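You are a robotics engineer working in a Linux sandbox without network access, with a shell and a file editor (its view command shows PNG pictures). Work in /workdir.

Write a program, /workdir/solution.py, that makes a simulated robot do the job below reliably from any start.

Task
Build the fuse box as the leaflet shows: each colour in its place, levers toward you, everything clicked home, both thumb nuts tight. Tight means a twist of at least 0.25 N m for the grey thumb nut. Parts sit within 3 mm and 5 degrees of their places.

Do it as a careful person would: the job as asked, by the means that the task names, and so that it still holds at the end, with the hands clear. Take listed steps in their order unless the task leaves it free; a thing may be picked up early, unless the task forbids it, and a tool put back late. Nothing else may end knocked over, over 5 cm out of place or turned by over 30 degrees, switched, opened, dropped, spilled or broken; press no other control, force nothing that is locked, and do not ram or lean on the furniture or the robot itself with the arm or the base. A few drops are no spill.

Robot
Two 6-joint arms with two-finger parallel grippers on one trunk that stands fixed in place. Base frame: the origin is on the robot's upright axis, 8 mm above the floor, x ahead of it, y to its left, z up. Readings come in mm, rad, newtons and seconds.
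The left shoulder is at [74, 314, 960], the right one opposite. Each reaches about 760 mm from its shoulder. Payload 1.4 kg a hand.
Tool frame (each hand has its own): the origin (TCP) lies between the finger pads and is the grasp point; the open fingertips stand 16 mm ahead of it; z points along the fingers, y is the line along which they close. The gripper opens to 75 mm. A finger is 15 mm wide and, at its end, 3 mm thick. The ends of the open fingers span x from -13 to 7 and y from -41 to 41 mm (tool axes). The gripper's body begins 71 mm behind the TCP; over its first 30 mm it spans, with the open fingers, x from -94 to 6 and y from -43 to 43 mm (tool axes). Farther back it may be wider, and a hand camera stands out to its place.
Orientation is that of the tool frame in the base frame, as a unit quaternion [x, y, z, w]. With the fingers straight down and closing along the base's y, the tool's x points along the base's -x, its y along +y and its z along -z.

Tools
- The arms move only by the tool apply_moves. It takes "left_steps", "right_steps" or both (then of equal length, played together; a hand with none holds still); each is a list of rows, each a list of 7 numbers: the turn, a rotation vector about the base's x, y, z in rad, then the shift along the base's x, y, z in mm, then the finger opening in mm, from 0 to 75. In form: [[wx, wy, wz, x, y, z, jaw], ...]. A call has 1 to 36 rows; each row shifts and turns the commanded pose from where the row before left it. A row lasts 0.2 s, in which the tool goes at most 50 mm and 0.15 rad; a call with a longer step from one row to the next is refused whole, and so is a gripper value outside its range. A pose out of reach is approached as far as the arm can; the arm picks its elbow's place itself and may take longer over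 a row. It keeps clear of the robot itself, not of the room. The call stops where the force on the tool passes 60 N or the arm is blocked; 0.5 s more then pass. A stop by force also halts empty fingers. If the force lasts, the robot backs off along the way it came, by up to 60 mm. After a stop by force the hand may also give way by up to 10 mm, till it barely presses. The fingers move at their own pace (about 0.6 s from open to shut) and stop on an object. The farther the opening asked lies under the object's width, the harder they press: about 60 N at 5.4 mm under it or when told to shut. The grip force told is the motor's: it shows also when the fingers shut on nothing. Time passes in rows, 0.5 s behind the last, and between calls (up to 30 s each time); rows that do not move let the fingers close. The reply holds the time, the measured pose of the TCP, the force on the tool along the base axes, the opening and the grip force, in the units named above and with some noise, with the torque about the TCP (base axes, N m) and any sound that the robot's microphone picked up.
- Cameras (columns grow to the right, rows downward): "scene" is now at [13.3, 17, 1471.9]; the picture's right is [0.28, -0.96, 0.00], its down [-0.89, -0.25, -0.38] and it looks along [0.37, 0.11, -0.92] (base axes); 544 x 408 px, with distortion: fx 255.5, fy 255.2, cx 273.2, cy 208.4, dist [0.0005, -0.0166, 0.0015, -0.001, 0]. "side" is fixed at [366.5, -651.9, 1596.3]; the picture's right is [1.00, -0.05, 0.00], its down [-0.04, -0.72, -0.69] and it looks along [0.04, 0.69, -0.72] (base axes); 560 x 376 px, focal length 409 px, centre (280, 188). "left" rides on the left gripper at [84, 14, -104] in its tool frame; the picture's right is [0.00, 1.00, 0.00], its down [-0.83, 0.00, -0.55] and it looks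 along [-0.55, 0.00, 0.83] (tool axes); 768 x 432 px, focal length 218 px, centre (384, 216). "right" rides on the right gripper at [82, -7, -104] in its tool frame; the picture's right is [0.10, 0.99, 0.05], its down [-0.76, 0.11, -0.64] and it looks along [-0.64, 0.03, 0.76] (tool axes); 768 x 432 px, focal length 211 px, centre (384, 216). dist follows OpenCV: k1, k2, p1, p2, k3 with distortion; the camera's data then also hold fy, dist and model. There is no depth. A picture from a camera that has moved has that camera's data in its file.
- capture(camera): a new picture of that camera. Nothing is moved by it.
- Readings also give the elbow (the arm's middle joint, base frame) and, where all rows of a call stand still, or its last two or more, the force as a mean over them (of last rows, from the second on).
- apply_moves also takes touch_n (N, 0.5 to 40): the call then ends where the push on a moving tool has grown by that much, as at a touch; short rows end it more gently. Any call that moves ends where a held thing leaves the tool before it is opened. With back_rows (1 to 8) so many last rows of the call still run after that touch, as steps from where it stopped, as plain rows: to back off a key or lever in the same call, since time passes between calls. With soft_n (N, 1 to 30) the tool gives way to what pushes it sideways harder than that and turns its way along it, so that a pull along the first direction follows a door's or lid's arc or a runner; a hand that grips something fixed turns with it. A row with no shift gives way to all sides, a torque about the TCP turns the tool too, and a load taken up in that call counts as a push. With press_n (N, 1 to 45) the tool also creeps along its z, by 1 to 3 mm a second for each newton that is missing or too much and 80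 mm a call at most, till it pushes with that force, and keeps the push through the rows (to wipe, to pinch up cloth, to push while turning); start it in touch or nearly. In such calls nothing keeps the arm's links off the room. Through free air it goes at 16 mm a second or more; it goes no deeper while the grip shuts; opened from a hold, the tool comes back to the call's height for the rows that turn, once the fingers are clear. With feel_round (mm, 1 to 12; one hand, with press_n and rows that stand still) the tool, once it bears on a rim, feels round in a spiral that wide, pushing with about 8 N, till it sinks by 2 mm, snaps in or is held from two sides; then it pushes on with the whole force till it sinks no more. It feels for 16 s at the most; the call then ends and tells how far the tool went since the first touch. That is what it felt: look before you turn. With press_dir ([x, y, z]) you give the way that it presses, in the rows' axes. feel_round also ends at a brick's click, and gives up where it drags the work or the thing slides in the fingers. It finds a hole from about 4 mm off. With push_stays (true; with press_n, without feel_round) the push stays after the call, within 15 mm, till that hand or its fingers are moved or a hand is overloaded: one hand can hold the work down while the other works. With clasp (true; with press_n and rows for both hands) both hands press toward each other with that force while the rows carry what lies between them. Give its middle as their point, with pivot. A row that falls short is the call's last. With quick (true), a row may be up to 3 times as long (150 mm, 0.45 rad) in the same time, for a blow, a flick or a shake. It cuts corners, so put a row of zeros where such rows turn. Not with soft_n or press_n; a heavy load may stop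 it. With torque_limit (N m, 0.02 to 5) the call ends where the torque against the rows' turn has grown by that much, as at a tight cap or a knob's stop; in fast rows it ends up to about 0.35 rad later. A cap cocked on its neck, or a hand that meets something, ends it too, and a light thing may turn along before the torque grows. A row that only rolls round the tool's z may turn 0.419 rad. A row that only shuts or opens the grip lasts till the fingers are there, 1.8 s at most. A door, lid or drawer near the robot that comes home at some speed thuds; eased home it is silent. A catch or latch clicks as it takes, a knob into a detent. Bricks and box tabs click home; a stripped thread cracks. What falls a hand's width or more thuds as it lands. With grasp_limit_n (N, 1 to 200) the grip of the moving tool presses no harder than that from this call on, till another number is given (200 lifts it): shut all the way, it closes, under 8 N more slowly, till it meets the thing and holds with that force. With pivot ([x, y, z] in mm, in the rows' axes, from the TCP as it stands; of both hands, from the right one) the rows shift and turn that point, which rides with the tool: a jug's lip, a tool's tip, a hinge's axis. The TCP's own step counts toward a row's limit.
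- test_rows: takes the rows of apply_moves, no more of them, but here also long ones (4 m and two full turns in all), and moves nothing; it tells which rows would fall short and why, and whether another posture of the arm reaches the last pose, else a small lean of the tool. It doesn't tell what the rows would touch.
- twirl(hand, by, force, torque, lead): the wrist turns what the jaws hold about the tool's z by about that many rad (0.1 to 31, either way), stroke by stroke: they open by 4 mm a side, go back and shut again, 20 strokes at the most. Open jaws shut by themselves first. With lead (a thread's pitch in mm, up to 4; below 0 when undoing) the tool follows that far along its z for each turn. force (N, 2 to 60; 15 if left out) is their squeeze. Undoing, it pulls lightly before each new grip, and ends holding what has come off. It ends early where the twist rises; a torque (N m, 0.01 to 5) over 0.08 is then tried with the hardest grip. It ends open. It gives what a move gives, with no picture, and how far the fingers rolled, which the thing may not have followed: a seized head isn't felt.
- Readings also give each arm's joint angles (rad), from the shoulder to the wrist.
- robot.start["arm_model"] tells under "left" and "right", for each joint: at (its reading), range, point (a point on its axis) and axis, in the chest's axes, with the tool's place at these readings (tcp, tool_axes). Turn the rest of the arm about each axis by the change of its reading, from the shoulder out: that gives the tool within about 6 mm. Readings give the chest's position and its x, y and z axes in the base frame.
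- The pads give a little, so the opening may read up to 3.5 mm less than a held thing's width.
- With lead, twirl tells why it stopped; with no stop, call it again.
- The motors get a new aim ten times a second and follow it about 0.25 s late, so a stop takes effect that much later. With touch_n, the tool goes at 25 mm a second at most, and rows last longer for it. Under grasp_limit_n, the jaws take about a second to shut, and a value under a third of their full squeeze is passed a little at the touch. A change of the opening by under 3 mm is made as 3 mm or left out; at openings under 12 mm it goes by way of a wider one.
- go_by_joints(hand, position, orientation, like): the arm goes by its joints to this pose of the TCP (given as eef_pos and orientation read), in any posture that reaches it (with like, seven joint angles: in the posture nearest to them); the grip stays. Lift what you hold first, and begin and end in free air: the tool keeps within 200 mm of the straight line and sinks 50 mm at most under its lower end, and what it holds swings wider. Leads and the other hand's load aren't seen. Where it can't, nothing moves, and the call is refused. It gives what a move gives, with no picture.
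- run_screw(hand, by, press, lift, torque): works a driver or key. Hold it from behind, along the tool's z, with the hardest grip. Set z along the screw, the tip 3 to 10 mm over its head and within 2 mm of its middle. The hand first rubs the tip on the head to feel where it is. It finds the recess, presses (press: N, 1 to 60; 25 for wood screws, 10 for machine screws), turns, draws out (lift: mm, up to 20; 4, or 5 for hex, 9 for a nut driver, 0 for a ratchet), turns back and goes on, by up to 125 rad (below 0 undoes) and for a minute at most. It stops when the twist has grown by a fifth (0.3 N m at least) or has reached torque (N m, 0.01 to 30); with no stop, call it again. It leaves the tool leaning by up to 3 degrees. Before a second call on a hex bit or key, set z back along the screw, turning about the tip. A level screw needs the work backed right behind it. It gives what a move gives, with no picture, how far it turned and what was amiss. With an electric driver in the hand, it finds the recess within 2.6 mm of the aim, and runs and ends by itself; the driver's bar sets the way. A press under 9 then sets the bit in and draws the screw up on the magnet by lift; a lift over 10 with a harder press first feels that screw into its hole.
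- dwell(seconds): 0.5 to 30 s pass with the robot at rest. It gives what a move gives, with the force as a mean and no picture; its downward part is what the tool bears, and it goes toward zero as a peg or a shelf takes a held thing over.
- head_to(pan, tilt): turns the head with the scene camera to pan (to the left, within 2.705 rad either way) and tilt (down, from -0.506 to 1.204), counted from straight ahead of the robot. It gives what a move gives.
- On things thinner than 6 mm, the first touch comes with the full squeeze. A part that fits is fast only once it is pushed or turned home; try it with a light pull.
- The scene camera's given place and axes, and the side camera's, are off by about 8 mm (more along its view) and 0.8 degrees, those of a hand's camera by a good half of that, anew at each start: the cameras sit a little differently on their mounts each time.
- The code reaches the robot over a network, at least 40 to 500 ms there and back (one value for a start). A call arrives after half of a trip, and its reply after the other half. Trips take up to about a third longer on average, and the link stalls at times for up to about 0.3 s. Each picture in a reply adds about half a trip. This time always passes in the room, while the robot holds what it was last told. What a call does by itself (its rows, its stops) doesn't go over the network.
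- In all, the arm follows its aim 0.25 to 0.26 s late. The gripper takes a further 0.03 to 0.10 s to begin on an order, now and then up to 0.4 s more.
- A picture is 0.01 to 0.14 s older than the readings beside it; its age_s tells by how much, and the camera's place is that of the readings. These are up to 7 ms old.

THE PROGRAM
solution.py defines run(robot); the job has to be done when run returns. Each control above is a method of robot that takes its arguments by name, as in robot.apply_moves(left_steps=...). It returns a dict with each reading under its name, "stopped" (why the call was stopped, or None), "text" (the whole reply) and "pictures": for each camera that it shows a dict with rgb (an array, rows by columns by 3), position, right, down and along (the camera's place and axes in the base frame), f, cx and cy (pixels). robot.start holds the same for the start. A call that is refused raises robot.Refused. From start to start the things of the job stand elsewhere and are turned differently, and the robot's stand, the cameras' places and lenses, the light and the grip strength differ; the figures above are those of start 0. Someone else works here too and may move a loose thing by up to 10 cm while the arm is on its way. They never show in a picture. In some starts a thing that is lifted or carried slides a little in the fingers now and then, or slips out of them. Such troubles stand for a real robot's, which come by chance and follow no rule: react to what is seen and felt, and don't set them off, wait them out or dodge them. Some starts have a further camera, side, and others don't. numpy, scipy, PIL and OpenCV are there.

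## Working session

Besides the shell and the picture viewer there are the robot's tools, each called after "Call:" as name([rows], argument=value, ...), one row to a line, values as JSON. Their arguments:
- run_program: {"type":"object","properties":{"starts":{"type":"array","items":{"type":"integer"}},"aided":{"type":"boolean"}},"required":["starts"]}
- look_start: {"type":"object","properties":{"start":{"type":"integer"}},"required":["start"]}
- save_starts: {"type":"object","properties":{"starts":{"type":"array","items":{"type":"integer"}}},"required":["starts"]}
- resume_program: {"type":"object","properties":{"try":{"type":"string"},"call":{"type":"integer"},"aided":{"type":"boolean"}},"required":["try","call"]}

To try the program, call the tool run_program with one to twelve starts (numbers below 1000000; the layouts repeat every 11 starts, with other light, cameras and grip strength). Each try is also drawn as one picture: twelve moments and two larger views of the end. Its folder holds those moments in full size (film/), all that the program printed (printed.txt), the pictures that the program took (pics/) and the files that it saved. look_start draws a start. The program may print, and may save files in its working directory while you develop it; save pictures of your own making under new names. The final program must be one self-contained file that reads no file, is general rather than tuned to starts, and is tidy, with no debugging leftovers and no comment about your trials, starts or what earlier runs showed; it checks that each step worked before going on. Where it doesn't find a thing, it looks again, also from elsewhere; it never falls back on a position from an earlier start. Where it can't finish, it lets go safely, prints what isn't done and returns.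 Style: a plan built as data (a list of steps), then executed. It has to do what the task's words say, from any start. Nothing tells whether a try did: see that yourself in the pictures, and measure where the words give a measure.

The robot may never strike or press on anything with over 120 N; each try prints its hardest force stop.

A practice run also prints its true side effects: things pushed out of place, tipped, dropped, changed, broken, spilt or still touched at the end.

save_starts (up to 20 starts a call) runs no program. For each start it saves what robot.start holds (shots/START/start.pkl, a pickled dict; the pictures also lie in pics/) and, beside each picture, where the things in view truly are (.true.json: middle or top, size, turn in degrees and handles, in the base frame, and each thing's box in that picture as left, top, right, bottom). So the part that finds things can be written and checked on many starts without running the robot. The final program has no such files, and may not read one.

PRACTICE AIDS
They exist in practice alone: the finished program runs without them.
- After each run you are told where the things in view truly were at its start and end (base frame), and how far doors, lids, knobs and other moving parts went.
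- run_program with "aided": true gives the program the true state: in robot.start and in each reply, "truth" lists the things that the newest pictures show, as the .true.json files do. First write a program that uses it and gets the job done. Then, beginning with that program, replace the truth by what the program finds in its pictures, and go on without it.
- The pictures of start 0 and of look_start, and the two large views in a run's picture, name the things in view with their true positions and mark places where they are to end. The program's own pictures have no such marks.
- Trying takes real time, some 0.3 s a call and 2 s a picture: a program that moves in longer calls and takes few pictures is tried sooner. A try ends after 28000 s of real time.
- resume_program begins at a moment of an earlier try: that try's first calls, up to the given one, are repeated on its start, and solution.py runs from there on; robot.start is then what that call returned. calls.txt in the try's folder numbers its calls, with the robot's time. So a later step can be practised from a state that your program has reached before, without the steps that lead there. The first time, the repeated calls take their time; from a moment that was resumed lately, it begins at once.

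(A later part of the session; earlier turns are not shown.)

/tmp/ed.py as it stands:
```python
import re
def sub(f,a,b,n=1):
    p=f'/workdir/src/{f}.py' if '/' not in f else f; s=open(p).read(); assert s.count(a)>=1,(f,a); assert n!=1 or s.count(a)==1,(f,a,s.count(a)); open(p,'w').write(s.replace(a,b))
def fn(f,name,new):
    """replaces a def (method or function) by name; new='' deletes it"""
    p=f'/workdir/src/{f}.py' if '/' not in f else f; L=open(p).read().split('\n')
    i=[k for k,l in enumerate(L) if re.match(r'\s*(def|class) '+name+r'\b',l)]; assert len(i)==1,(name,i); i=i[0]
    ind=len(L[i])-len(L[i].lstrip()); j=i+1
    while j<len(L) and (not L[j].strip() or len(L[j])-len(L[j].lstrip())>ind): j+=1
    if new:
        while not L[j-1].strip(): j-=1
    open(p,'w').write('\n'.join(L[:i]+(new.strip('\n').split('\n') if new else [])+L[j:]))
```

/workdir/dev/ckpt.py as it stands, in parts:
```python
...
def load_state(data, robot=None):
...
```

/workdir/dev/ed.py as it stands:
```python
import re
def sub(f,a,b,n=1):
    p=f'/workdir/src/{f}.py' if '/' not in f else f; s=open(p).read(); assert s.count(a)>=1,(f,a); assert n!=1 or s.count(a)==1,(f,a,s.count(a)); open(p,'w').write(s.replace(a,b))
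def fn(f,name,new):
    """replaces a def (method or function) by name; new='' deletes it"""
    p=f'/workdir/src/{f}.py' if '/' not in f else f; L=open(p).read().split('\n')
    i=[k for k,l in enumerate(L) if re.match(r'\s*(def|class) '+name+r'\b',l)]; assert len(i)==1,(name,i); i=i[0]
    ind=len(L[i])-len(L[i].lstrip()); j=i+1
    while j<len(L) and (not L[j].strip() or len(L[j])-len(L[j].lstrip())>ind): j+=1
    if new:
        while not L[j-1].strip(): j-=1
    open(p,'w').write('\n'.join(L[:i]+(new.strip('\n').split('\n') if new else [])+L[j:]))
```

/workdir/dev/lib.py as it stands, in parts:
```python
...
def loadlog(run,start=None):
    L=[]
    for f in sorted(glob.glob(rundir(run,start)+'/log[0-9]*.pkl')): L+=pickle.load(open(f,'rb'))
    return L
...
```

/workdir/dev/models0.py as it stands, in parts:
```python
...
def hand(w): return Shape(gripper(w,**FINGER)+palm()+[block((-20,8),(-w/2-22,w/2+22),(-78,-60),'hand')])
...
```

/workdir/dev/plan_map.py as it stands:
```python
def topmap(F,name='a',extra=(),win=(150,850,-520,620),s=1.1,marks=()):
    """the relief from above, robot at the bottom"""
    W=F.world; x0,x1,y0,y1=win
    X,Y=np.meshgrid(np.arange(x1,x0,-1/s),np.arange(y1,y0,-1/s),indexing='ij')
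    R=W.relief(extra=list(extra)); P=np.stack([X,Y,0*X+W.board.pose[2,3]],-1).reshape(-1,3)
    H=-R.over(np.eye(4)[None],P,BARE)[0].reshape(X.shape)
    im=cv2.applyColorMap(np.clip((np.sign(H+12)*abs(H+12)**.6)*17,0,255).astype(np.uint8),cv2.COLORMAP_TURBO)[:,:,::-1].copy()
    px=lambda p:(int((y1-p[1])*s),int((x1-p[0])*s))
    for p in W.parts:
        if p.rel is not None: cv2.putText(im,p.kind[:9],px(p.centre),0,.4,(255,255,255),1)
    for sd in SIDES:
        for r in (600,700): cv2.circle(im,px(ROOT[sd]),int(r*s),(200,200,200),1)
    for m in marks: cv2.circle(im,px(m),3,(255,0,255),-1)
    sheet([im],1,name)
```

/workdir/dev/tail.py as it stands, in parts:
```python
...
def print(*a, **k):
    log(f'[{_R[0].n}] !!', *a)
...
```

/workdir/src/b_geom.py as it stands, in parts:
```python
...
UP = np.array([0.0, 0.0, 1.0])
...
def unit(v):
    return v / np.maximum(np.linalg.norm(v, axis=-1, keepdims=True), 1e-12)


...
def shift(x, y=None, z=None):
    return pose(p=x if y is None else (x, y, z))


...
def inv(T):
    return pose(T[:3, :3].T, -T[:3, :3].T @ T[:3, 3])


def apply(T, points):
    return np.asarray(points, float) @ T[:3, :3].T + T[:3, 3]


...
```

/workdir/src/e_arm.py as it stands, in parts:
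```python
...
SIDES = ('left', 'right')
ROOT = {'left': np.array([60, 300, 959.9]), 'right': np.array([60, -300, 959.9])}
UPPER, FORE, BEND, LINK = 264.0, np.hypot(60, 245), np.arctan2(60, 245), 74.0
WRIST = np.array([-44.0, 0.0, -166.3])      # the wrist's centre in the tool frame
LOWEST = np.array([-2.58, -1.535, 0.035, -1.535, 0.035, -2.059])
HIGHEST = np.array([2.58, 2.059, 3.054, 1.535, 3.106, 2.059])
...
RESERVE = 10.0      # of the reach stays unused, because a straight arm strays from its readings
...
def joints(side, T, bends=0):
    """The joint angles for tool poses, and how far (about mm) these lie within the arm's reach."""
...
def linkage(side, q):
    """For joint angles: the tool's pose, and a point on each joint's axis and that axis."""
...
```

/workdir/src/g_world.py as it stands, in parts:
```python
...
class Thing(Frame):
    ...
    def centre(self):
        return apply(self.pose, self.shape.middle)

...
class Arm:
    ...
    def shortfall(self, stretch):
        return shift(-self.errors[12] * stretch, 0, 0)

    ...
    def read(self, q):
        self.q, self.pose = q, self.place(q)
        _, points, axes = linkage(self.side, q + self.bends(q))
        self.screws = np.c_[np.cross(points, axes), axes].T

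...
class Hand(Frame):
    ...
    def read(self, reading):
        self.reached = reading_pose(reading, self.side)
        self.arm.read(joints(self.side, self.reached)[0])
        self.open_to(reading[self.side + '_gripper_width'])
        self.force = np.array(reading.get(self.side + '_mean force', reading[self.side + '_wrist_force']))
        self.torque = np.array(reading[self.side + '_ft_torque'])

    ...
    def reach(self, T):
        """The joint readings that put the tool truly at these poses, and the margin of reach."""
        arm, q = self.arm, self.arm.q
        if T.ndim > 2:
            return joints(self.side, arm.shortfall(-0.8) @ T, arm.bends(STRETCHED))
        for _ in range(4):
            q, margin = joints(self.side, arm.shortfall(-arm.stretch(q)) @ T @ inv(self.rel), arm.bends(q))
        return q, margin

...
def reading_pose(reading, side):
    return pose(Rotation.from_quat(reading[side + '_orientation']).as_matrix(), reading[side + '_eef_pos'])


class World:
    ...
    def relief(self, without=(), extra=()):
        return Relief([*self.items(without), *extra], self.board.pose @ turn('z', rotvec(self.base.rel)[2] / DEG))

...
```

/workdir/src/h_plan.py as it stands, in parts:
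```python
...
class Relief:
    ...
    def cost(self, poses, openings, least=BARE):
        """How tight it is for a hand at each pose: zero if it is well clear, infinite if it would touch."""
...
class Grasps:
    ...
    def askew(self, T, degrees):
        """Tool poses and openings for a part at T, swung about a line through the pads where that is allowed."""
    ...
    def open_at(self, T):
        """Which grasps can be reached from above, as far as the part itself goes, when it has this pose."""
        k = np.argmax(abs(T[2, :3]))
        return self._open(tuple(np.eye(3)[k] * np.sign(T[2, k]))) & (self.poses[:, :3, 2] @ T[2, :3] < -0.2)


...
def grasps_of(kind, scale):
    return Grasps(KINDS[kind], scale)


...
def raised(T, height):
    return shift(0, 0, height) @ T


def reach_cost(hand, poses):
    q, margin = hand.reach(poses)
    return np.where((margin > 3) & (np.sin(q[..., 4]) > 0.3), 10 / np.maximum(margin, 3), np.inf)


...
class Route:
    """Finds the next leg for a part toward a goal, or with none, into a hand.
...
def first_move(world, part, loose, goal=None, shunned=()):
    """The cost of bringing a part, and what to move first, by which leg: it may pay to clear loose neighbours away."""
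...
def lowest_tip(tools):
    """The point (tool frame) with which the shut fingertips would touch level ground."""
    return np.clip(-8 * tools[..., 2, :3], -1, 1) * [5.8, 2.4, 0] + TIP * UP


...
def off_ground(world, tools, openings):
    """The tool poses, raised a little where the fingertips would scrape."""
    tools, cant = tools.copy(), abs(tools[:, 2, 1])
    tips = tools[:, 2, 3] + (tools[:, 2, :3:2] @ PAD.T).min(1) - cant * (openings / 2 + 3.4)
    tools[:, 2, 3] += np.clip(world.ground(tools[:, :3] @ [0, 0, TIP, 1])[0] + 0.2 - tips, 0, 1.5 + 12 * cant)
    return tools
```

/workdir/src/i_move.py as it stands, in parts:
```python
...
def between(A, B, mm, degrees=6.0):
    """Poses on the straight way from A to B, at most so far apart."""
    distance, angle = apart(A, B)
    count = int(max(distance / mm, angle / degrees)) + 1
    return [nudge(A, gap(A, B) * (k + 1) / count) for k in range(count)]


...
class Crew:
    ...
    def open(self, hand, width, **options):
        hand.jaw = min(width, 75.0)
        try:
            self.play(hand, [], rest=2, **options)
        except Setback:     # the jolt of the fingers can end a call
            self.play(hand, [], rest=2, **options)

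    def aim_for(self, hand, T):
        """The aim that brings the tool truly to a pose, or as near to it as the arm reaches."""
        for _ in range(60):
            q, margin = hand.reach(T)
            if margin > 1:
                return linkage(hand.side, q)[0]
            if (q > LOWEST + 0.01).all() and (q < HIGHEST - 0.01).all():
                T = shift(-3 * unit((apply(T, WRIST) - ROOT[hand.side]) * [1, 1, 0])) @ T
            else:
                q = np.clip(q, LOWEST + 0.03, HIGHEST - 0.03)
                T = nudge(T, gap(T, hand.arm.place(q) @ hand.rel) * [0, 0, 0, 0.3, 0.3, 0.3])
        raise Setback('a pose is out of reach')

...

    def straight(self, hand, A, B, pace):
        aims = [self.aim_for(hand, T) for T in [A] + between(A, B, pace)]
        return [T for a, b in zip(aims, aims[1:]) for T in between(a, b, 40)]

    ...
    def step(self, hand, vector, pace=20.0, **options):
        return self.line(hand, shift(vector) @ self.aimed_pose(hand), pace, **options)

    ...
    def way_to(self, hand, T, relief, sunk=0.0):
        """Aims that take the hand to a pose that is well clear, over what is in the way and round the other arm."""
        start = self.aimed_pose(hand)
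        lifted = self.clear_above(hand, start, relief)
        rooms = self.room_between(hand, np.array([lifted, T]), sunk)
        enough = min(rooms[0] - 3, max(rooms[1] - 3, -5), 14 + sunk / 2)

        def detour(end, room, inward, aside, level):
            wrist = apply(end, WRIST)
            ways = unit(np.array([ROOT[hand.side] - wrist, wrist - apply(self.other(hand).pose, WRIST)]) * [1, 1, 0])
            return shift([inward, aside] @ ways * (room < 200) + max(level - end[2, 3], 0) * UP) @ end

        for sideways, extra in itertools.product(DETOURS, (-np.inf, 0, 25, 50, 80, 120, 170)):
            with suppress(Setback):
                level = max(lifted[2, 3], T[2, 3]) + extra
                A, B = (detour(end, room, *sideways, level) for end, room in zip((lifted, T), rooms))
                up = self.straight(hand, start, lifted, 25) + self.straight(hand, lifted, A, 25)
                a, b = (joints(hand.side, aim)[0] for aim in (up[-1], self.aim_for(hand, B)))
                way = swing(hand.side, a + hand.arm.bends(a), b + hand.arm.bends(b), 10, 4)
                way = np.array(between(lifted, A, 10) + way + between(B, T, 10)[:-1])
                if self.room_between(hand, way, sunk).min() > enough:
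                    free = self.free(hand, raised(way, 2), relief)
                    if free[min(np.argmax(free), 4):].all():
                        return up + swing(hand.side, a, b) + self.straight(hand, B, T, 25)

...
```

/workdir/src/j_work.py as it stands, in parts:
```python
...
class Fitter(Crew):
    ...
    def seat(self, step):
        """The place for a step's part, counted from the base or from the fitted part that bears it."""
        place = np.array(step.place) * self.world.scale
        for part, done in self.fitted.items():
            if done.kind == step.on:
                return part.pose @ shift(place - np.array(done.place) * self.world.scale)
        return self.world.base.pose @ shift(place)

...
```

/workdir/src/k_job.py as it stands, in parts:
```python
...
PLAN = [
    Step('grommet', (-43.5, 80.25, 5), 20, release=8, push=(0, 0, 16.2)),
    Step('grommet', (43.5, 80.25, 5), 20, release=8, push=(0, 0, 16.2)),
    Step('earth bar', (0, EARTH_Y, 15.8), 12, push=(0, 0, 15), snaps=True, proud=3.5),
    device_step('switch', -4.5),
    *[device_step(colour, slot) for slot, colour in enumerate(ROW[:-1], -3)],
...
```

View /workdir/v/a.png

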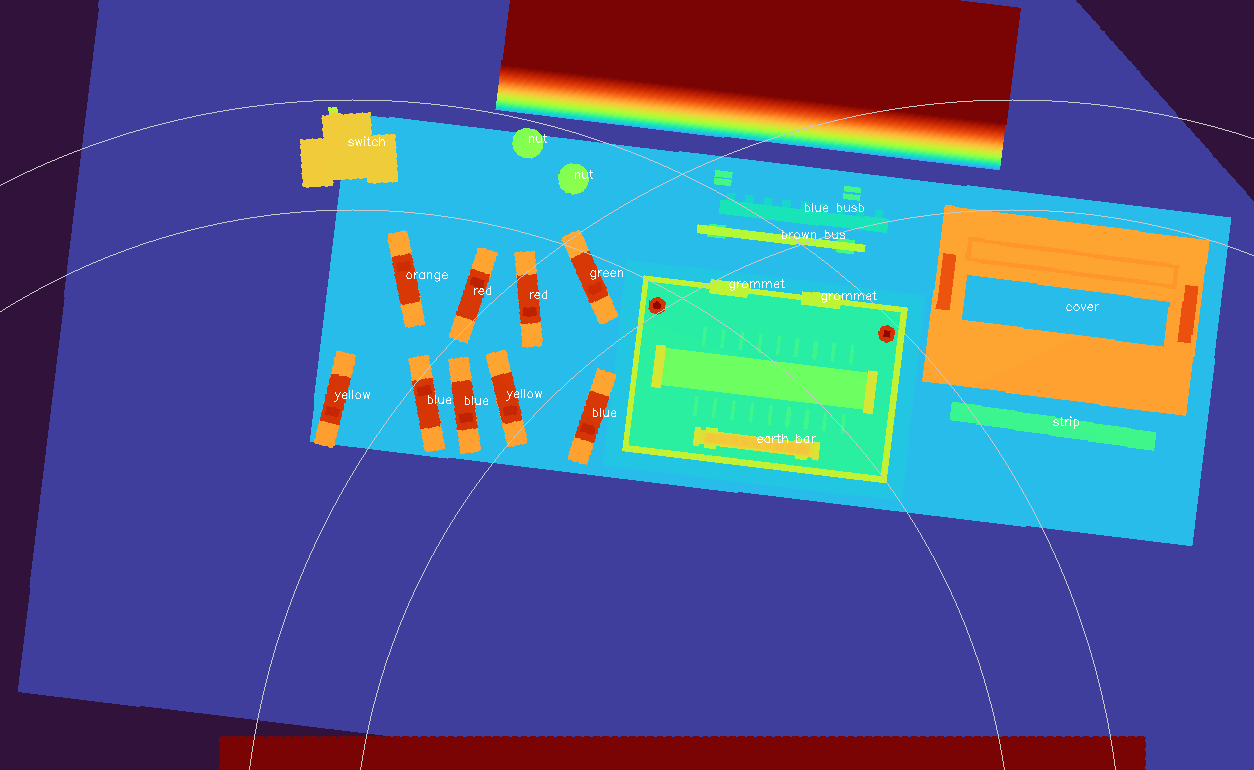

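```bash
cd /workdir && grep -h -A2 'nut drag' runs/02[5-8]_*/trace.txt | cut -c1-130 | head -40; ./q "
L=loadlog(28,58)
calls(L,964,977)
L2=loadlog(28,60); F=ck(28,60,1040) if glob.glob(rundir(28,60)+'/ck1040*') else None
print([os.path.basename(f) for f in sorted(glob.glob(rundir(28,60)+'/ck*drag*'))])
at(L,caps(L,966,976)+[1419,1421,1423],[715,140,750],r=50,size=220,cols=6,model=True)
"
```

```text
[975] nut drag c31.0 l from[104.0,110.0,5.0] by[-0.0,20.0,0.0] at[4.0,0.0,19.0] lean24
[985] nut pick c5.6 l at[0,0,16] yy z[0.6,0.0,-0.8] sk0 lean36
[1002] nut lay c3.2 [350.0,1.0]
--
[966] nut drag c29.6 l from[-239.0,189.0,5.0] by[-0.0,-60.0,0.0] at[2.0,5.0,18.0] lean45
[976] !! blue busbar: the nut is not where it was
[976] blue busbar drag c20.5 r from[18.0,156.0,-0.0] by[-120.0,-0.0,0.0] at[-22.0,5.0,5.0] lean40
--
[1040] nut drag c31.5 l from[-187.0,183.0,5.0] by[-140.0,0.0,0.0] at[2.0,4.0,18.0] lean38
[1051] !! cover: the nut is not where it was
[1051] cover pick c8.0 l at[109,-28,53] yx z[0.0,0.9,-0.5] sk0 lean60
--
[1122] nut drag c28.3 l from[-136.0,-21.0,6.0] by[-20.0,-0.0,0.0] at[-3.0,-10.0,-2.0] lean41
[1131] !! nut: no way to bring it is found
## failed nut 1131
964 cap l  base 0.46
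965 l 2 [0.0, 0.0, 0.0]  -> [366.9, 187.5, 789.5] F [0, 0, 0] w 0.0 
966 l 2 [0.0, 0.0, 0.0]  -> [366.9, 187.5, 789.5] F [0, 0, -1] w 0.0 
967 l 27 [351.1, -87.0, 25.6]  -> [718.2, 101.8, 817.0] F [-7, 2, 2] w 0.0 
968 cap l  base 0.42
969 l 3 [2.1, 1.2, -13.0]  -> [720.6, 101.8, 804.5] F [-1, 0, 2] w 0.0 
970 cap l  base 0.46
971 l 2 [-0.6, 0.1, -3.9]  -> [719.5, 101.7, 800.6] F [0, 0, 1] w 0.0 
972 l 16 [-80.2, 14.1, -30.9]  -> [646.8, 115.4, 776.9] F [6, -2, -1] w 0.0 
973 l 10 [17.7, -3.7, 28.2]  -> [656.3, 112.5, 794.1] F [3, 0, -2] w 0.0 
974 l 4 [-0.3, 0.1, 15.9]  -> [657.2, 112.3, 810.3] F [3, 0, -2] w 0.0 
975 cap l  base 0.00
976 l 26 [-386.9, 413.3, 159.6]  -> [269.5, 525.5, 971.4] F [2, 3, 0] w 0.0 
977 r 2 [0.0, 0.0, 0.0]  -> [222.7, -521.3, 970.8] F [0, 0, 0] w 0.0 
['ck0796_drag.bin', 'ck0806_drag.bin', 'ck0878_drag.bin', 'ck0889_drag.bin', 'ck0900_drag.bin', 'ck0910_drag.bin', 'ck1039_drag.bin']
```

View /workdir/v/a.png

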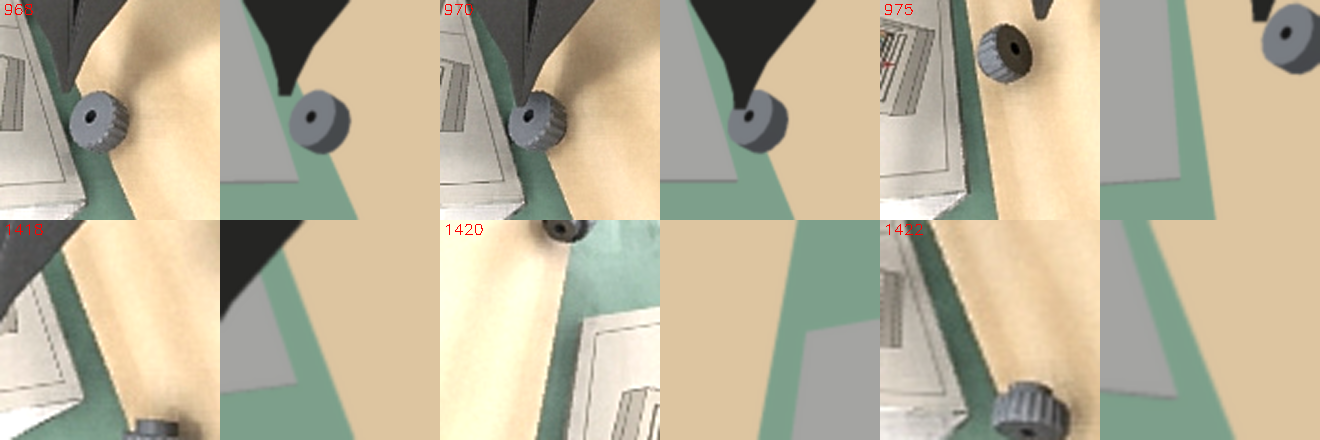

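```bash
cd /workdir && sed -n '1,95p' src/g_world.py; grep -n "def nut_model" -A4 src/c_models.py; grep -n "def fingers_model" -A22 src/c_models.py; grep -n "BOARD_X\|TABLE_Z" src/c_models.py | head; grep -n "RESERVE" -r src dev/*.py | cut -c1-140
```

```text
# --------------------------------------------------------------------------------------------
# What is where: one Kalman filter over the arms' errors and the poses of all things
# --------------------------------------------------------------------------------------------

STATES = 1 + 2 * 13 + 6 * 27        # the kit's scale, the arms' errors, and the frames' poses


def spread(mm, degrees, level=1.0):
    """Six standard deviations.  A small `level` is for a thing that stays flat on what bears it."""
    return np.array([mm, mm, mm * level, degrees * DEG * level, degrees * DEG * level, degrees * DEG])


class Frame:
    """An uncertain pose, kept relative to whatever carries it."""

    def __init__(self, slot, parent=None, rel=None):
        self.slot, self.parent, self.rel = slot, parent, rel

    @property
    def pose(self):
        return self.parent.pose @ self.rel if self.parent else self.rel

    def motion(self):
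        """How each state moves this frame."""
        J = self.parent.motion() if self.parent else np.zeros((6, STATES))
        J[:, self.slot] += screws(self.pose)
        return J

    def correct(self, change):
        if self.rel is not None:
            self.rel = self.rel @ twist(change[self.slot])


class Thing(Frame):
    """A frame with a shape.  `shown` edge points were looked for last, and the share `support` found."""

    def __init__(self, slot, kind, shape):
        super().__init__(slot)
        self.kind, self.shape, self.shown, self.support = kind, shape, 0, 0.0
        self.last_place = self.grasp = self.hold = self.grip_width = None
        self.doubts = np.zeros(1)       # the log odds of each look-alike of its pose

    @property
    def centre(self):
        return apply(self.pose, self.shape.middle)

    @property
    def seen(self):
        return self.shown >= 12 and self.support >= 0.16


class Arm:
    """An arm whose joints truly stand off their readings, by an offset and by sagging.  Stretched out, it may fall short."""

    def __init__(self, slot, side):
        self.slot, self.side = slot, side
        self.errors = np.r_[np.zeros(6), 0, 0.08, 0, 0.32, 0.15, 0, 0] * DEG
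        self.q = self.pose = self.screws = None

    def bends(self, q):
        return self.errors[:6] + self.errors[6:12] * torques(self.side, q)

    @staticmethod
    def stretch(q):
        return np.exp(-(2 * max(q[2], 0.5) - 1) ** 2)

    def shortfall(self, stretch):
        return shift(-self.errors[12] * stretch, 0, 0)

    def place(self, q):
        return self.shortfall(self.stretch(q)) @ linkage(self.side, q + self.bends(q))[0]

    def read(self, q):
        self.q, self.pose = q, self.place(q)
        _, points, axes = linkage(self.side, q + self.bends(q))
        self.screws = np.c_[np.cross(points, axes), axes].T

    def motion(self):
        J = np.zeros((6, STATES))
        J[:, self.slot] = np.c_[self.screws, self.screws * torques(self.side, self.q), -self.stretch(self.q) * np.eye(6)[0]]
        return J

    def correct(self, change):
        self.errors = self.errors + change[self.slot]
        self.read(self.q)


class Hand(Frame):
    """The true tool frame of an arm, with its camera and its fingers."""

    def __init__(self, world, side, start):
        super().__init__(world.claim(), Arm(world.claim(13), side), np.eye(4))
        self.side, self.arm, self.width = side, self.parent, None
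104:def nut_model():
105-    return [drum(0, 0, 13, (5.9, 17), 'slate'), drum(0, 0, 8.1, (0, 5.9), 'slate', 12),
106-            drum(0, 0, 2.75, (-0.06, 17.06), 'hole', 8)]
107-
108-
121:def fingers_model(opening, levels):
122-    """The fingers between some of their cross sections, which are counted from the tip."""
123-    sections = [(14.8, (-5.9, 5.8), 0.1, 2.4), (1.8, (-17.5, 7.6), 0.15, 3.4), (-16, (-32.4, 7.6), 1, 7.2),
124-                (-40, (-51.5, 8.4), 1.9, 16.5), (-64, (-76, 8.4), 3, 25)]
125-    rings = {k: [oblong(x, (k * (opening / 2 + inner), k * (opening / 2 + outer)), z)
126-                 for z, x, inner, outer in sections] for k in (-1, 1)}
127-    return [(ring[i + 1], ring[i], 'hand') for ring in rings.values() for i in levels]
128-
129-
130-def palm_model(opening):
131-    return fingers_model(opening, [3]) + [block((-94, 8), 45, (-92, -62), 'hand'),
132-                                          drum(-44, 0, 29, (-195, -92), 'hand')]
19:BOARD_X, BOARD_Y, BOARD_Z, TABLE_Z = 415.2, (-106, 202.2), -2.8, -11.1
26:    return [(outline - 30 * UP, outline + TABLE_Z * UP, 'table')]
40:    return [block(BOARD_X, BOARD_Y, (TABLE_Z, BOARD_Z), 'wood'), block(139.9, 96.1, (BOARD_Z, -1.8), 'mat')] + holders
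src/e_arm.py:14:RESERVE = 10.0      # of the reach stays unused, because a straight arm strays from its readings
src/e_arm.py:35:    return q, np.minimum(UPPER + FORE - RESERVE - np.hypot(r, h), 150 * np.minimum(q - LOWEST, HIGHEST - q).min(-1))
```

```bash
cd /workdir && cat > /tmp/short.py <<'EOF'
for run,st in [(19,24),(19,25),(19,29),(25,33),(25,37),(25,41),(25,43),(26,34),(26,35),(26,36),(26,38),(26,39),(26,42),(26,52),(28,55),(28,56),(28,58),(28,59),(28,60),(28,62),(28,65)]:
    L=loadlog(run,st); D={s:[] for s in SIDES}; last=None
    for e in L:
        if 'left_eef_pos' in e['r']: last=e['r']
        if 'things' in e and e['n']>41 and e['things'][0][3]>.2:
            s=e['kw']['camera']; R=reading_pose(last,s); q=joints(s,R)[0]; T=e['hands'][s][0]
            fp=lambda T:np.linalg.norm(apply(T,WRIST-74*UP)-ROOT[s]-20*unit((apply(T,WRIST)-ROOT[s])*[1,1,0]))
            if abs(q[4]-1.57)<.5: D[s].append((q[2],fp(T)-fp(R)))
    for s in SIDES:
        d=np.array(D[s]); ed=[0.2,.4,.5,.6,.7,.8,.9,1.1,1.4]
        if (d[:,0]<.7).any(): print(run,st,s[0],' '.join('%5.1f/%-2d'%(np.median(d[m,1]),m.sum()) if (m:=(d[:,0]>a)&(d[:,0]<=b)).any() else '    -   ' for a,b in zip(ed,ed[1:])))
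EOF
./q "exec(open('/tmp/short.py').read())"
```

```text
19 29 r     -        -        -     -0.1/1   -0.6/3   -1.3/8   -0.6/28  -0.5/29
25 37 l     -        -        -     -0.6/1   -1.2/7   -1.3/9   -1.3/11  -1.4/25
25 37 r     -        -        -     -2.5/3   -2.5/1   -2.0/35  -2.1/17  -2.4/5 
25 43 l     -        -        -      0.0/6    0.8/2   -0.8/7   -0.9/34  -0.7/20
26 34 l     -        -        -     -3.7/2   -2.4/10  -2.9/16  -2.2/32  -2.8/66
26 36 r     -        -        -      0.8/1   -0.4/12  -1.0/7   -0.5/34  -0.2/48
26 39 r     -        -        -     -0.6/2   -2.1/1   -0.6/10  -0.3/13  -1.3/10
28 55 l     -        -        -      4.1/1    1.9/2   -0.6/9   -1.5/25  -1.6/64
28 58 r     -        -        -      0.6/1   -2.1/10  -0.6/13  -1.2/14  -0.9/40
28 59 l     -        -        -     -2.1/2   -1.7/4   -2.7/13  -2.3/27  -2.1/34
28 62 l     -        -        -     -2.7/1   -3.6/6   -3.4/13  -3.1/35  -2.9/64
28 65 l     -        -        -     -1.7/3   -2.0/2   -1.5/20  -1.3/43  -1.3/35
```

```bash
cd /workdir && cat > /tmp/short.py <<'EOF'
for d in sorted(glob.glob('runs/0[12][1-9]_start*')):
    run,st=int(d[5:8]),int(d.split('start')[1])
    if run<19: continue
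    L=loadlog(run,st); last=None; out=[]
    for e in L:
        if 'left_eef_pos' in e['r']: last=e['r']
        if 'things' in e and e['n']>41 and last:
            s=e['kw']['camera']; R=reading_pose(last,s); q=joints(s,R)[0]; T=e['hands'][s][0]
            fp=lambda T:np.linalg.norm(apply(T,WRIST-74*UP)-ROOT[s]-20*unit((apply(T,WRIST)-ROOT[s])*[1,1,0]))
            if q[2]<.66: out.append('%d%s q%.2f s%.2f d%.0f'%(e['n'],s[0],q[2],e['things'][0][3],fp(T)-fp(R)))
    if run==28:
        F=load_state(open(sorted(glob.glob(d+'/ck*'))[-1],'rb').read()); out.append(str([round(h.arm.errors[12],1) for h in F.hands]))
    if out: print(run,st,' | '.join(out[-14:]))
EOF
./q "exec(open('/tmp/short.py').read())"
```

```text
19 23 1313l q0.66 s0.56 d-3
19 27 1266r q0.66 s0.47 d-1
19 28 415l q0.58 s0.66 d-1 | 419l q0.58 s0.69 d-1 | 421l q0.58 s0.69 d-1
25 37 546r q0.66 s0.58 d-3
25 43 336l q0.63 s0.69 d-0 | 745l q0.64 s0.21 d0
26 34 1123l q0.65 s0.66 d-4
28 55 941l q0.65 s0.59 d4 | [np.float64(0.5), np.float64(-7.6)]
28 56 [np.float64(1.7), np.float64(-3.8)]
28 58 [np.float64(16.2), np.float64(-0.2)]
28 59 [np.float64(1.2), np.float64(3.0)]
28 60 [np.float64(-0.3), np.float64(0.3)]
28 62 [np.float64(2.0), np.float64(3.0)]
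28 65 317l q0.64 s0.44 d-2 | 526l q0.65 s0.46 d-1 | [np.float64(2.2), np.float64(4.1)]
```

```bash
cd /workdir && ./q "
L=loadlog(28,58); last=None
for e in L:
    r=e['r']
    if 'left_eef_pos' in r: last=r
    if 'things' in e and e['kw']['camera']=='left' and (e['n']<300 or 735<e['n']<750 or 938<e['n']<1015):
        s='left'; R=reading_pose(last,s); q=joints(s,R)[0]; T=e['hands'][s][0]
        if q[2]<1.05 or e['n']%7==0: print(e['n'],q.round(2),np.array(last['left_joint angles']).round(2)[[0,1,2,3]],last['chest position'],(apply(T,WRIST)-apply(R,WRIST)).round(1),'%.2f'%e['things'][0][3])
" | cut -c1-150 | head -70
```

```text
154 [-0.75  1.06  0.94  0.74  2.01  0.89] [0.75 1.06 0.   0.95] [0.0, 0.1, 959.8] [ 11.5  29.1 -13.5] 0.50
159 [-0.76  1.05  0.99  0.7   1.99  0.91] [0.76 1.05 0.   0.99] [0.0, 0.1, 959.8] [ 13.4  29.2 -14.1] 0.50
162 [-0.77  1.04  1.    0.68  1.99  0.9 ] [0.77 1.04 0.   1.  ] [0.0, 0.1, 959.8] [ 14.2  29.3 -14.3] 0.47
174 [-0.77  1.06  1.01  0.66  2.    0.9 ] [0.77 1.06 0.   1.01] [0.0, 0.1, 959.8] [ 13.6  29.5 -12.9] 0.51
191 [-0.77  1.04  0.96  0.74  2.    0.9 ] [0.77 1.04 0.   0.96] [-0.2, 0.0, 960.1] [ 13.6  29.4 -14.5] 0.51
215 [ 0.13  1.05  0.92  0.29  1.62 -1.8 ] [-0.13  1.06  0.    0.92] [-0.2, 0.0, 960.1] [-16.5  28.6 -16.4] 0.43
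217 [ 0.07  0.75  1.56 -0.31  1.6   1.29] [-0.07  0.75  0.    1.56] [-0.2, 0.0, 960.1] [ -8.2  28.8 -13. ] 0.34
223 [ 0.07  1.01  1.    0.25  1.62 -1.8 ] [-0.07  1.01  0.    1.  ] [-0.2, 0.0, 960.1] [-12.1  31.2 -16. ] 0.18
231 [-0.12  1.09  0.86  0.3   1.49  1.73] [0.12 1.09 0.   0.86] [-0.2, 0.0, 960.1] [-12.1  30.3 -16. ] 0.39
239 [ 0.07  1.01  1.    0.24  1.63 -1.8 ] [-0.07  1.01  0.    1.  ] [-0.2, 0.0, 960.1] [-13.4  31.4 -16.4] 0.40
245 [-0.01  0.77  1.14  0.6   1.57  1.81] [0.01 0.77 0.   1.14] [-0.2, 0.0, 960.1] [ -8.2  29.6 -12.7] 0.47
247 [ 0.07  1.02  0.98  0.25  1.63 -1.8 ] [-0.07  1.02  0.    0.99] [-0.2, 0.0, 960.1] [-14.   31.1 -16.1] 0.41
255 [ 0.07  1.01  1.    0.24  1.62 -1.8 ] [-0.07  1.01  0.    1.  ] [-0.2, 0.0, 960.1] [-13.2  32.4 -16. ] 0.19
259 [ 0.04  0.67  1.81 -0.52  1.82 -1.17] [-0.04  0.67  0.    1.81] [-0.2, 0.0, 960.1] [ -7.5  26.3 -12.8] 0.44
263 [ 0.07  1.01  1.    0.24  1.62 -1.8 ] [-0.07  1.01  0.    1.  ] [-0.2, 0.0, 960.1] [-13.5  32.1 -16. ] 0.20
273 [-0.17  0.71  1.72 -0.46  1.21 -1.56] [0.18 0.71 0.   1.72] [-0.2, 0.0, 960.1] [ -0.9  29.1 -13.6] 0.43
277 [ 0.03  0.84  1.04  0.37  1.59 -1.83] [-0.03  0.84  0.    1.04] [-0.2, 0.0, 960.1] [-10.3  31.4 -15.3] 0.45
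292 [-0.73  0.96  1.04  0.59  1.29 -0.52] [0.73 0.96 0.   1.04] [-0.2, 0.0, 960.1] [ 12.5  28.8 -15.4] 0.28
296 [-0.73  0.97  1.04  0.58  1.29 -0.52] [0.73 0.96 0.   1.04] [-0.2, 0.0, 960.1] [ 12.8  29.  -15.4] 0.30
749 [-0.31  1.    1.11  0.37  2.15  0.69] [0.31 1.   0.   1.11] [0.0, 0.0, 959.8] [ -1.2  32.1 -12.5] 0.63
942 [-0.37  1.22  0.86  0.13  1.57 -0.02] [0.37 1.22 0.   0.86] [0.0, 0.0, 959.8] [ -4.1  34.3 -16.3] 0.42
944 [-0.38  1.27  0.77  0.16  1.45 -0.12] [0.38 1.27 0.   0.77] [0.0, 0.0, 959.8] [ -5.1  35.8 -16.6] 0.34
949 [-0.38  1.3   0.79  0.1   1.44 -0.15] [0.38 1.3  0.   0.79] [0.0, 0.0, 959.8] [ -4.7  36.  -16.8] 0.39
954 [-0.39  1.28  0.8   0.12  1.43 -0.15] [0.39 1.28 0.   0.79] [0.0, 0.0, 959.8] [ -4.7  35.4 -16.6] 0.31
968 [-0.33  1.16  1.05  0.04  1.69  1.64] [0.33 1.16 0.   1.05] [0.0, 0.0, 959.8] [ -1.1  35.3 -13.6] 0.57
970 [-0.33  1.2   1.02  0.03  1.69  1.64] [0.33 1.2  0.   1.02] [0.0, 0.0, 959.8] [ -2.2  35.4 -13.6] 0.60
993 [-0.32  1.18  0.97  0.27  1.56 -1.87] [0.32 1.18 0.   0.97] [0.0, 0.0, 959.8] [ -5.8  35.6 -14.3] 0.35
995 [-0.31  1.22  0.93  0.25  1.55 -1.87] [0.31 1.22 0.   0.93] [0.0, 0.0, 959.8] [ -6.5  36.  -14.2] 0.38
1000 [-0.09  1.19  0.96  0.27  1.68 -1.69] [0.09 1.19 0.   0.96] [0.0, 0.0, 959.8] [-13.1  35.3 -14.6] 0.47
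1012 [-0.28  1.1   0.94  1.01  1.56  1.43] [0.28 1.09 0.   0.95] [0.0, 0.0, 959.8] [-9.6 30.9 -9.4] 0.47
1014 [-0.28  1.12  0.93  0.99  1.56  1.43] [0.28 1.12 0.   0.92] [0.0, 0.0, 959.8] [-9.7 30.7 -9.4] 0.47
```

```bash
cd /workdir && cp -r src bak/src_11 && cat > /tmp/e.py <<'EOF'
exec(open('dev/ed.py').read())
sub('e_arm',"of the reach stays unused, because","of the reach is used only in need, because")
sub('e_arm',"    return q, np.minimum(UPPER + FORE - RESERVE - np.hypot(r, h), 150 * np.minimum(q - LOWEST, HIGHEST - q).min(-1))",
"""    slack = UPPER + FORE - np.hypot(r, h)
    return q, np.minimum(np.maximum(slack - RESERVE, slack / 4), 150 * np.minimum(q - LOWEST, HIGHEST - q).min(-1))""")
sub('h_plan',"np.where((margin > 3) & (np.sin(q[..., 4]) > 0.3), 10 / np.maximum(margin, 3), np.inf)","np.where((margin > 1) & (np.sin(q[..., 4]) > 0.3), 10 / np.maximum(margin, 1), np.inf)")
sub('i_move','''    def aim_for(self, hand, T):
        """The aim that brings the tool truly to a pose, or as near to it as the arm reaches."""
        for _ in range(60):
            q, margin = hand.reach(T)
            if margin > 1:
                return linkage(hand.side, q)[0]
            if (q > LOWEST + 0.01).all() and (q < HIGHEST - 0.01).all():
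                T = shift(-3 * unit((apply(T, WRIST) - ROOT[hand.side]) * [1, 1, 0])) @ T
            else:
                q = np.clip(q, LOWEST + 0.03, HIGHEST - 0.03)''','''    def aim_for(self, hand, T, spare=0.6):
        """The aim that brings the tool truly to a pose, or as near to it as the arm reaches with a margin to spare."""
        for _ in range(60):
            q, margin = hand.reach(T)
            if margin > spare:
                return linkage(hand.side, q)[0]
            if (q > LOWEST + 0.02).all() and (q < HIGHEST - 0.02).all():
                T = shift((margin - spare - 0.5) * unit((apply(T, WRIST) - ROOT[hand.side]) * [1, 1, 0])) @ T
            else:
                q = np.clip(q, LOWEST + 0.04, HIGHEST - 0.04)''')
sub('i_move','''    def straight(self, hand, A, B, pace):
        aims = [self.aim_for(hand, T) for T in [A] + between(A, B, pace)]''','''    def straight(self, hand, A, B, pace, spare=0.6):
        aims = [self.aim_for(hand, T, spare) for T in [A] + between(A, B, pace)]''')
sub('i_move','''                up = self.straight(hand, start, lifted, 25) + self.straight(hand, lifted, A, 25)
                a, b = (joints(hand.side, aim)[0] for aim in (up[-1], self.aim_for(hand, B)))''','''                up = self.straight(hand, start, lifted, 25) + self.straight(hand, lifted, A, 25, 2.7)
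                a, b = (joints(hand.side, aim)[0] for aim in (up[-1], self.aim_for(hand, B, 2.7)))''')
sub('i_move',"self.straight(hand, B, T, 25)","self.straight(hand, B, T, 25, 2.7)")
sub('g_world',"arm.shortfall(-0.8)","arm.shortfall(-1)")
EOF
python3 /tmp/e.py; cat dev/trace.py | head -50
cat >> dev/plan_map.py <<'EOF'
def say(F,part,leg):
    W=F.world; K=inv(W.board.pose)
    if not leg: return 'None'
    s=f"{part.kind}@{apply(K,part.centre).round().tolist()} {leg.action} c{leg.cost:.1f}"
    if leg.action=='drag':
        T=leg.tool; s+=f" {leg.hand.side} by{(K[:3,:3]@leg.way).round().tolist()} at{apply(inv(leg.pose)@T,lowest_tip(T)).round().tolist()}"
    elif leg.action=='pick':
        G=grasps_of(part.kind,W.scale); T=off_ground(W,*G.askew(leg.pose,leg.skew))[leg.grasp]; s+=f" {leg.hand.side} at{G.points[leg.grasp].round().tolist()} w{G.widths[leg.grasp]:.0f} sk{leg.skew} then {leg.then and leg.then.action}"
    else: return s
    q,m=leg.hand.reach(T)
    return s+f" lean{np.degrees(np.arccos(-T[2,2])):.0f} q{q.round(2).tolist()} m{m:.1f}"
def plan_for(F,kind,idx=None):
    W=F.world; step=[s for s in PLAN if s.kind==kind][idx or 0]; goal=raised(F.seat(step),step.release)
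    loose=[p for p in W.parts if p.rel is not None and p not in F.fitted]
    for p in loose:
        if p.kind==kind:
            t=time.time(); c,q,leg=first_move(W,p,loose,goal); print(apply(inv(W.board.pose),p.centre).round(),'%.1f'%c,say(F,q,leg),'%.1fs'%(time.time()-t))
EOF
./q "
F=ck(28,58,201); plan_for(F,'switch'); print(F.hands[0].arm.errors[12])
F=ck(28,58,965); plan_for(F,'nut'); print(F.hands[0].arm.errors[12])
F=ck(28,60,1039); plan_for(F,'nut'); topmap(F)
"; grep -e nut -e switch runs/026_start36/trace.txt | grep -v '!! nut \[' | cut -c1-120 | head -20;  grep -e nut runs/028_start60/trace.txt | grep -v '!! nut \[' | cut -c1-120 | head -20
```

```text
import time as _time
_TR = [None]
def log(*a):
    if _TR[0] is None: print(*a, flush=True)
    else: _TR[0].write(' '.join(map(str, a)) + '\n'); _TR[0].flush()
def _kit(W,T): return inv(W.base.pose)@T
def _fmt(T): return f"{T[:3,3].round(1).tolist()} {np.degrees(rotvec(T)).round(1).tolist()}".replace(', ',',')
def _trace():
    def wrap(name):
        f=getattr(Fitter,name)
        def g(self,part,leg,*a):
            W=self.world; s=f"[{getattr(self.robot,'n',0)}] {part.kind} {name} c{leg.cost:.1f}"
            if leg.hand and leg.grasp is not None:
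                G=grasps_of(part.kind,W.scale).poses[leg.grasp]; s+=f" {leg.hand.side[0]} at{(G@[*PAD_MIDDLE,1])[:3].round().astype(int).tolist()} y{'xyz'[abs(G[:3,1]).argmax()]} z{G[:3,2].round(1).tolist()} sk{leg.skew} lean{np.degrees(np.arccos(-.99999*(leg.pose@G)[2,2])):.0f}"
            if name=='lay': s+=f" {leg.pose[:2,3].round().tolist()}"
            if name=='drag': s+=f" {leg.hand.side[0]} from{apply(inv(W.board.pose),part.centre).round().tolist()} by{(leg.way@W.board.pose[:3,:3]).round().tolist()} at{apply(inv(leg.pose)@leg.tool,[0,0,TIP]).round().tolist()} lean{np.degrees(np.arccos(-leg.tool[2,2])):.0f}"
            log(s.replace(', ',',')); r=f(self,part,leg,*a)
            if name=='fit' and part.rel is not None:
                D=min((inv(self.seat(a[0]))@part.pose@t for t in KINDS[part.kind].twins),key=lambda D:apart(D,np.eye(4))[1]); log('   off',_fmt(D),f'sup {part.support:.2f} base',_fmt(W.base.rel))
            return r
        setattr(Fitter,name,g)
    for n in ('pick','lay','hand_over','fit','drag'):
        if hasattr(Fitter,n): wrap(n)
_trace()
[-401.  168.   14.] 22.6 switch@[-401.0, 168.0, 14.0] drag c22.6 left by[-60.0, -0.0, 0.0] at[17.0, -2.0, 22.0] lean41 q[-0.03, 1.06, 1.21, 0.07, 1.4, -1.74] m48.4 3.6s
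8.27179339203613
[-267. -190.    1.] 3.1 nut@[-267.0, -190.0, 1.0] pick c3.1 left at[0.0, 0.0, 11.0] w25 sk0 then fit lean24 q[-0.45, 0.4, 2.32, 0.15, 1.18, -1.13] m109.9 0.6s
[-239.  189.    5.] 29.7 nut@[-239.0, 189.0, 5.0] drag c29.7 left by[-0.0, -60.0, 0.0] at[4.0, 4.0, 17.0] lean48 q[-0.37, 1.2, 1.13, -0.14, 1.51, 1.76] m42.2 9.2s
15.569658953883495
[-187.  183.    5.] 31.5 nut@[-187.0, 183.0, 5.0] drag c31.5 left by[-140.0, 0.0, 0.0] at[3.0, 7.0, 16.0] lean38 q[-0.41, 1.23, 0.89, 0.35, 1.36, -1.78] m17.4 7.7s
[-308. -170.   -2.] 3.1 nut@[-308.0, -170.0, -2.0] pick c3.1 left at[0.0, 0.0, 11.0] w25 sk0 then fit lean32 q[-0.12, 0.43, 2.33, 0.24, 2.12, 1.34] m107.7 0.6s
[171] switch pick c16.6 l at[17,0,58] yy z[-0.6,0.0,0.8] sk0 lean53
[188] switch lay c0.0 [314.0,-206.0]
[205] switch pick c3.1 r at[0,0,57] yy z[-0.8,0.0,-0.6] sk0 lean38
[208] !! switch: the switch is not where it was
[216] switch pick c6.1 r at[17,0,52] yy z[-0.7,0.0,-0.7] sk0 lean45
[230] switch fit c0.0
[949] nut pick c4.5 l at[3,0,11] yy z[-0.7,0.0,-0.7] sk0 lean44
[974] !! blue busbar: the fingers do not get round the nut
[974] nut pick c7.5 l at[-5,0,11] yy z[0.7,0.0,-0.7] sk0 lean48
[998] !! blue busbar: the fingers do not get round the nut
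[998] nut pick c5.8 l at[0,0,11] yy z[0.7,0.0,-0.7] sk0 lean48
[1013] nut lay c3.5 [348.0,0.0]
[1119] nut pick c1.8 r at[0,0,11] yy z[0.0,0.0,-1.0] sk0 lean0
[1121] !! cover: the nut is another way round
[1121] nut pick c1.9 r at[0,0,11] yy z[1.0,0.0,-0.2] sk0 lean3
[1125] !! cover: the nut is another way round
[1125] nut pick c1.8 r at[0,0,11] yy z[0.0,0.0,-1.0] sk0 lean0
[1127] !! cover: the nut is another way round
[1127] nut pick c1.9 r at[0,0,11] yy z[1.0,0.0,-0.2] sk0 lean3
[1131] !! cover: the nut is another way round
[773] nut pick c2.8 l at[0,0,11] yy z[0.6,0.0,-0.8] sk0 lean40
[786] nut lay c3.2 [349.0,219.0]
[1040] nut drag c31.5 l from[-187.0,183.0,5.0] by[-140.0,0.0,0.0] at[2.0,4.0,18.0] lean38
[1051] !! cover: the nut is not where it was
[1177] nut pick c3.1 l at[0,0,11] yy z[-0.5,0.0,-0.8] sk0 lean32
[1190] nut fit c0.0
[1339] nut pick c16.5 l at[0,0,16] yy z[0.7,0.0,-0.7] sk0 lean52
[1351] !! nut: the fingers shut to 0.0 mm, not 24.9 mm
[1359] nut pick c11.1 l at[0,0,11] yy z[0.6,0.0,-0.8] sk0 lean40
[1374] nut lay c0.0 [330.0,20.0]
[1385] nut pick c2.0 r at[0,0,11] yy z[0.0,0.0,-1.0] sk0 lean0
[1397] nut fit c0.0
```

```bash
cd /workdir && cat >> dev/plan_map.py <<'EOF'
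def slacks(F,p,top=4):
    W=F.world; R=Route(W,p); G=R.grasps; out=[]
    for tw in R.kind.twins:
        T=(R.flat if R.flat is not None else p.pose)@tw; tools=off_ground(W,T@R.poses,G.openings); ok=np.flatnonzero(G.open_at(T)); c=R.relief.cost(tools[ok],G.openings[ok]); ok,c=ok[np.isfinite(c)],c[np.isfinite(c)]
        for h in F.hands:
            if len(ok):
                q,m=h.reach(tools[ok]); k=np.argmax(m); out.append((round(m[k],1),h.side,round(np.degrees(np.arccos(-tools[ok[k],2,2]))),G.points[ok[k]].round().tolist(),round(c[k],1),round(G.costs[ok[k]],1),q[k].round(2).tolist()))
    print(p.kind,p.centre.round(),'dist',[round(np.linalg.norm((p.centre-ROOT[s])[:2])) for s in SIDES])
    for o in sorted(out,key=lambda o:-o[0])[:top]: print('  ',*o)
EOF
./q "
F=ck(28,58,201); slacks(F,[p for p in F.world.parts if p.kind=='switch'][0]); print(np.degrees(F.hands[0].arm.bends(STRETCHED)).round(1))
F=ck(28,58,965); slacks(F,[p for p in F.world.parts if p.kind=='nut'][1])
F=ck(28,60,1039); slacks(F,[p for p in F.world.parts if p.kind=='nut'][0]); print(np.degrees(F.hands[0].arm.bends(STRETCHED)).round(1))
for d in sorted(glob.glob('runs/0[12]?_start*/ck*survey*')):
    if int(d[5:8])<19: continue
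    try: F=load_state(open(d,'rb').read())
    except Exception as e: continue
    o=[(round(min(np.linalg.norm((p.centre-ROOT[s])[:2]) for s in SIDES)),p.kind,apply(inv(F.world.board.pose),p.centre)[:2].round().astype(int).tolist(),round(p.pose[2,2],1)) for p in F.world.parts if p.rel is not None and 'busbar' not in p.kind]
    st=int(d.split('start')[1].split('/')[0]); print(st%11,st,' '.join('%d %s%s%s'%x for x in sorted(o)[::-1][:3] if x[0]>610))
" | sort -s -n -k1,1 | sed 's/, /,/g'
```

```text
   -57.6 right 30 [9.0,43.0,21.0] 0.7 3.6 [0.54,1.57,0.23,1.11,1.14,2.14]
   -10.2 left 32 [0.0,0.0,18.0] 2.2 3.6 [-0.41,1.5,0.24,0.81,1.61,0.05]
   -10.2 left 32 [0.0,0.0,18.0] 2.2 3.6 [-0.41,1.5,0.24,0.81,1.61,0.05]
   -9.1 left 32 [6.0,0.0,16.0] 2.2 5.7 [-0.44,1.5,0.24,0.82,1.46,-0.2]
   -9.1 left 32 [-6.0,0.0,16.0] 2.2 5.7 [-0.44,1.5,0.24,0.82,1.46,-0.2]
   -2.0 left 45 [15.0,0.0,58.0] 0.7 1.8 [-0.06,1.52,0.22,0.51,1.52,-0.08]
switch [718. 304. 759.] dist [658,893]
[3.4 0.6 1.  4.2 0.5 2. ]
nut [720. 142. 750.] dist [679,795]
nut [683.  50. 752.] dist [671,714]
[2.1 0.6 0.1 1.5 0.3 1.2]
0 33 627 cover[283,99]1.0
0 55 621 cover[284,96]1.0
   0.1 left 48 [5.0,0.0,16.0] 2.2 4.7 [-0.26,1.53,0.3,0.39,1.74,0.13]
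   0.1 left 48 [-5.0,0.0,16.0] 2.2 4.7 [-0.26,1.53,0.3,0.39,1.74,0.13]
   0.9 left 48 [5.0,0.0,16.0] 2.2 4.7 [-0.3,1.45,0.46,0.29,1.51,-0.08]
   0.9 left 48 [-5.0,0.0,16.0] 2.2 4.7 [-0.3,1.45,0.46,0.29,1.51,-0.08]
1 23 
1 34 
1 56 614 cover[298,122]1.0
2 24 
2 35 
3 25 678 nut[-239,185]1.0 657 nut[-195,157]1.0 656 switch[-399,163]0.0
3 36 685 nut[-240,190]1.0 664 nut[-195,163]1.0 663 switch[-400,169]0.0
3 58 678 nut[-240,189]1.0 658 nut[-195,161]1.0 656 switch[-402,167]0.0
4 37 637 nut[-134,188]1.0
4 59 637 nut[-135,188]1.0
5 27 670 nut[-182,182]1.0 632 nut[-209,150]1.0
5 38 672 nut[-188,181]1.0 634 nut[-215,149]1.0
5 60 668 nut[-188,181]1.0 629 nut[-214,148]1.0
6 28 
6 39 613 cover[281,116]1.0
7 29 
7 62 
8 41 
8 52 
9 31 632 cover[271,107]1.0
9 42 632 cover[270,107]1.0
10 43 
10 65 
```

```bash
cd /workdir && grep -e nut runs/026_start38/trace.txt | grep -v '!! nut \[' | cut -c1-120 | head; grep -n "def leaflet_model" -A8 src/c_models.py; ./q "
L=loadlog(28,60)
at(L,caps(L,1040,1051)+caps(L,1339,1352)[:6],[683,60,750],r=70,size=220,cols=6,model=True,name='b')
F=ck(28,60,1039); topmap(F,win=(350,800,-300,400),s=1.2)
a=cv2.imread('v/a.png'); b=cv2.imread('v/b.png'); a=cv2.copyMakeBorder(a,0,0,0,b.shape[1]-a.shape[1],0); cv2.imwrite('v/a.png',np.vstack([a,b]))
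"
```

```text
[844] nut pick c2.8 l at[0,0,11] yy z[-0.6,0.0,-0.8] sk0 lean40
[859] nut lay c3.2 [330.0,1.0]
[1007] nut pick c5.5 l at[0,0,11] yy z[0.7,0.0,-0.7] sk0 lean48
[1024] nut lay c3.0 [490.0,220.0]
29:def leaflet_model(half, paint):
30-    return moved(turn('x', -30), [block(half, (0, 2), (0, 1.414 * half), paint)])
31-
32-
33-def trunk_model():
34-    return [block((-200, 180), 420, (700, 905), 'unknown'), block((0, 130), 230, (800, 1500), 'unknown')]
35-
36-
37-def board_model():
```

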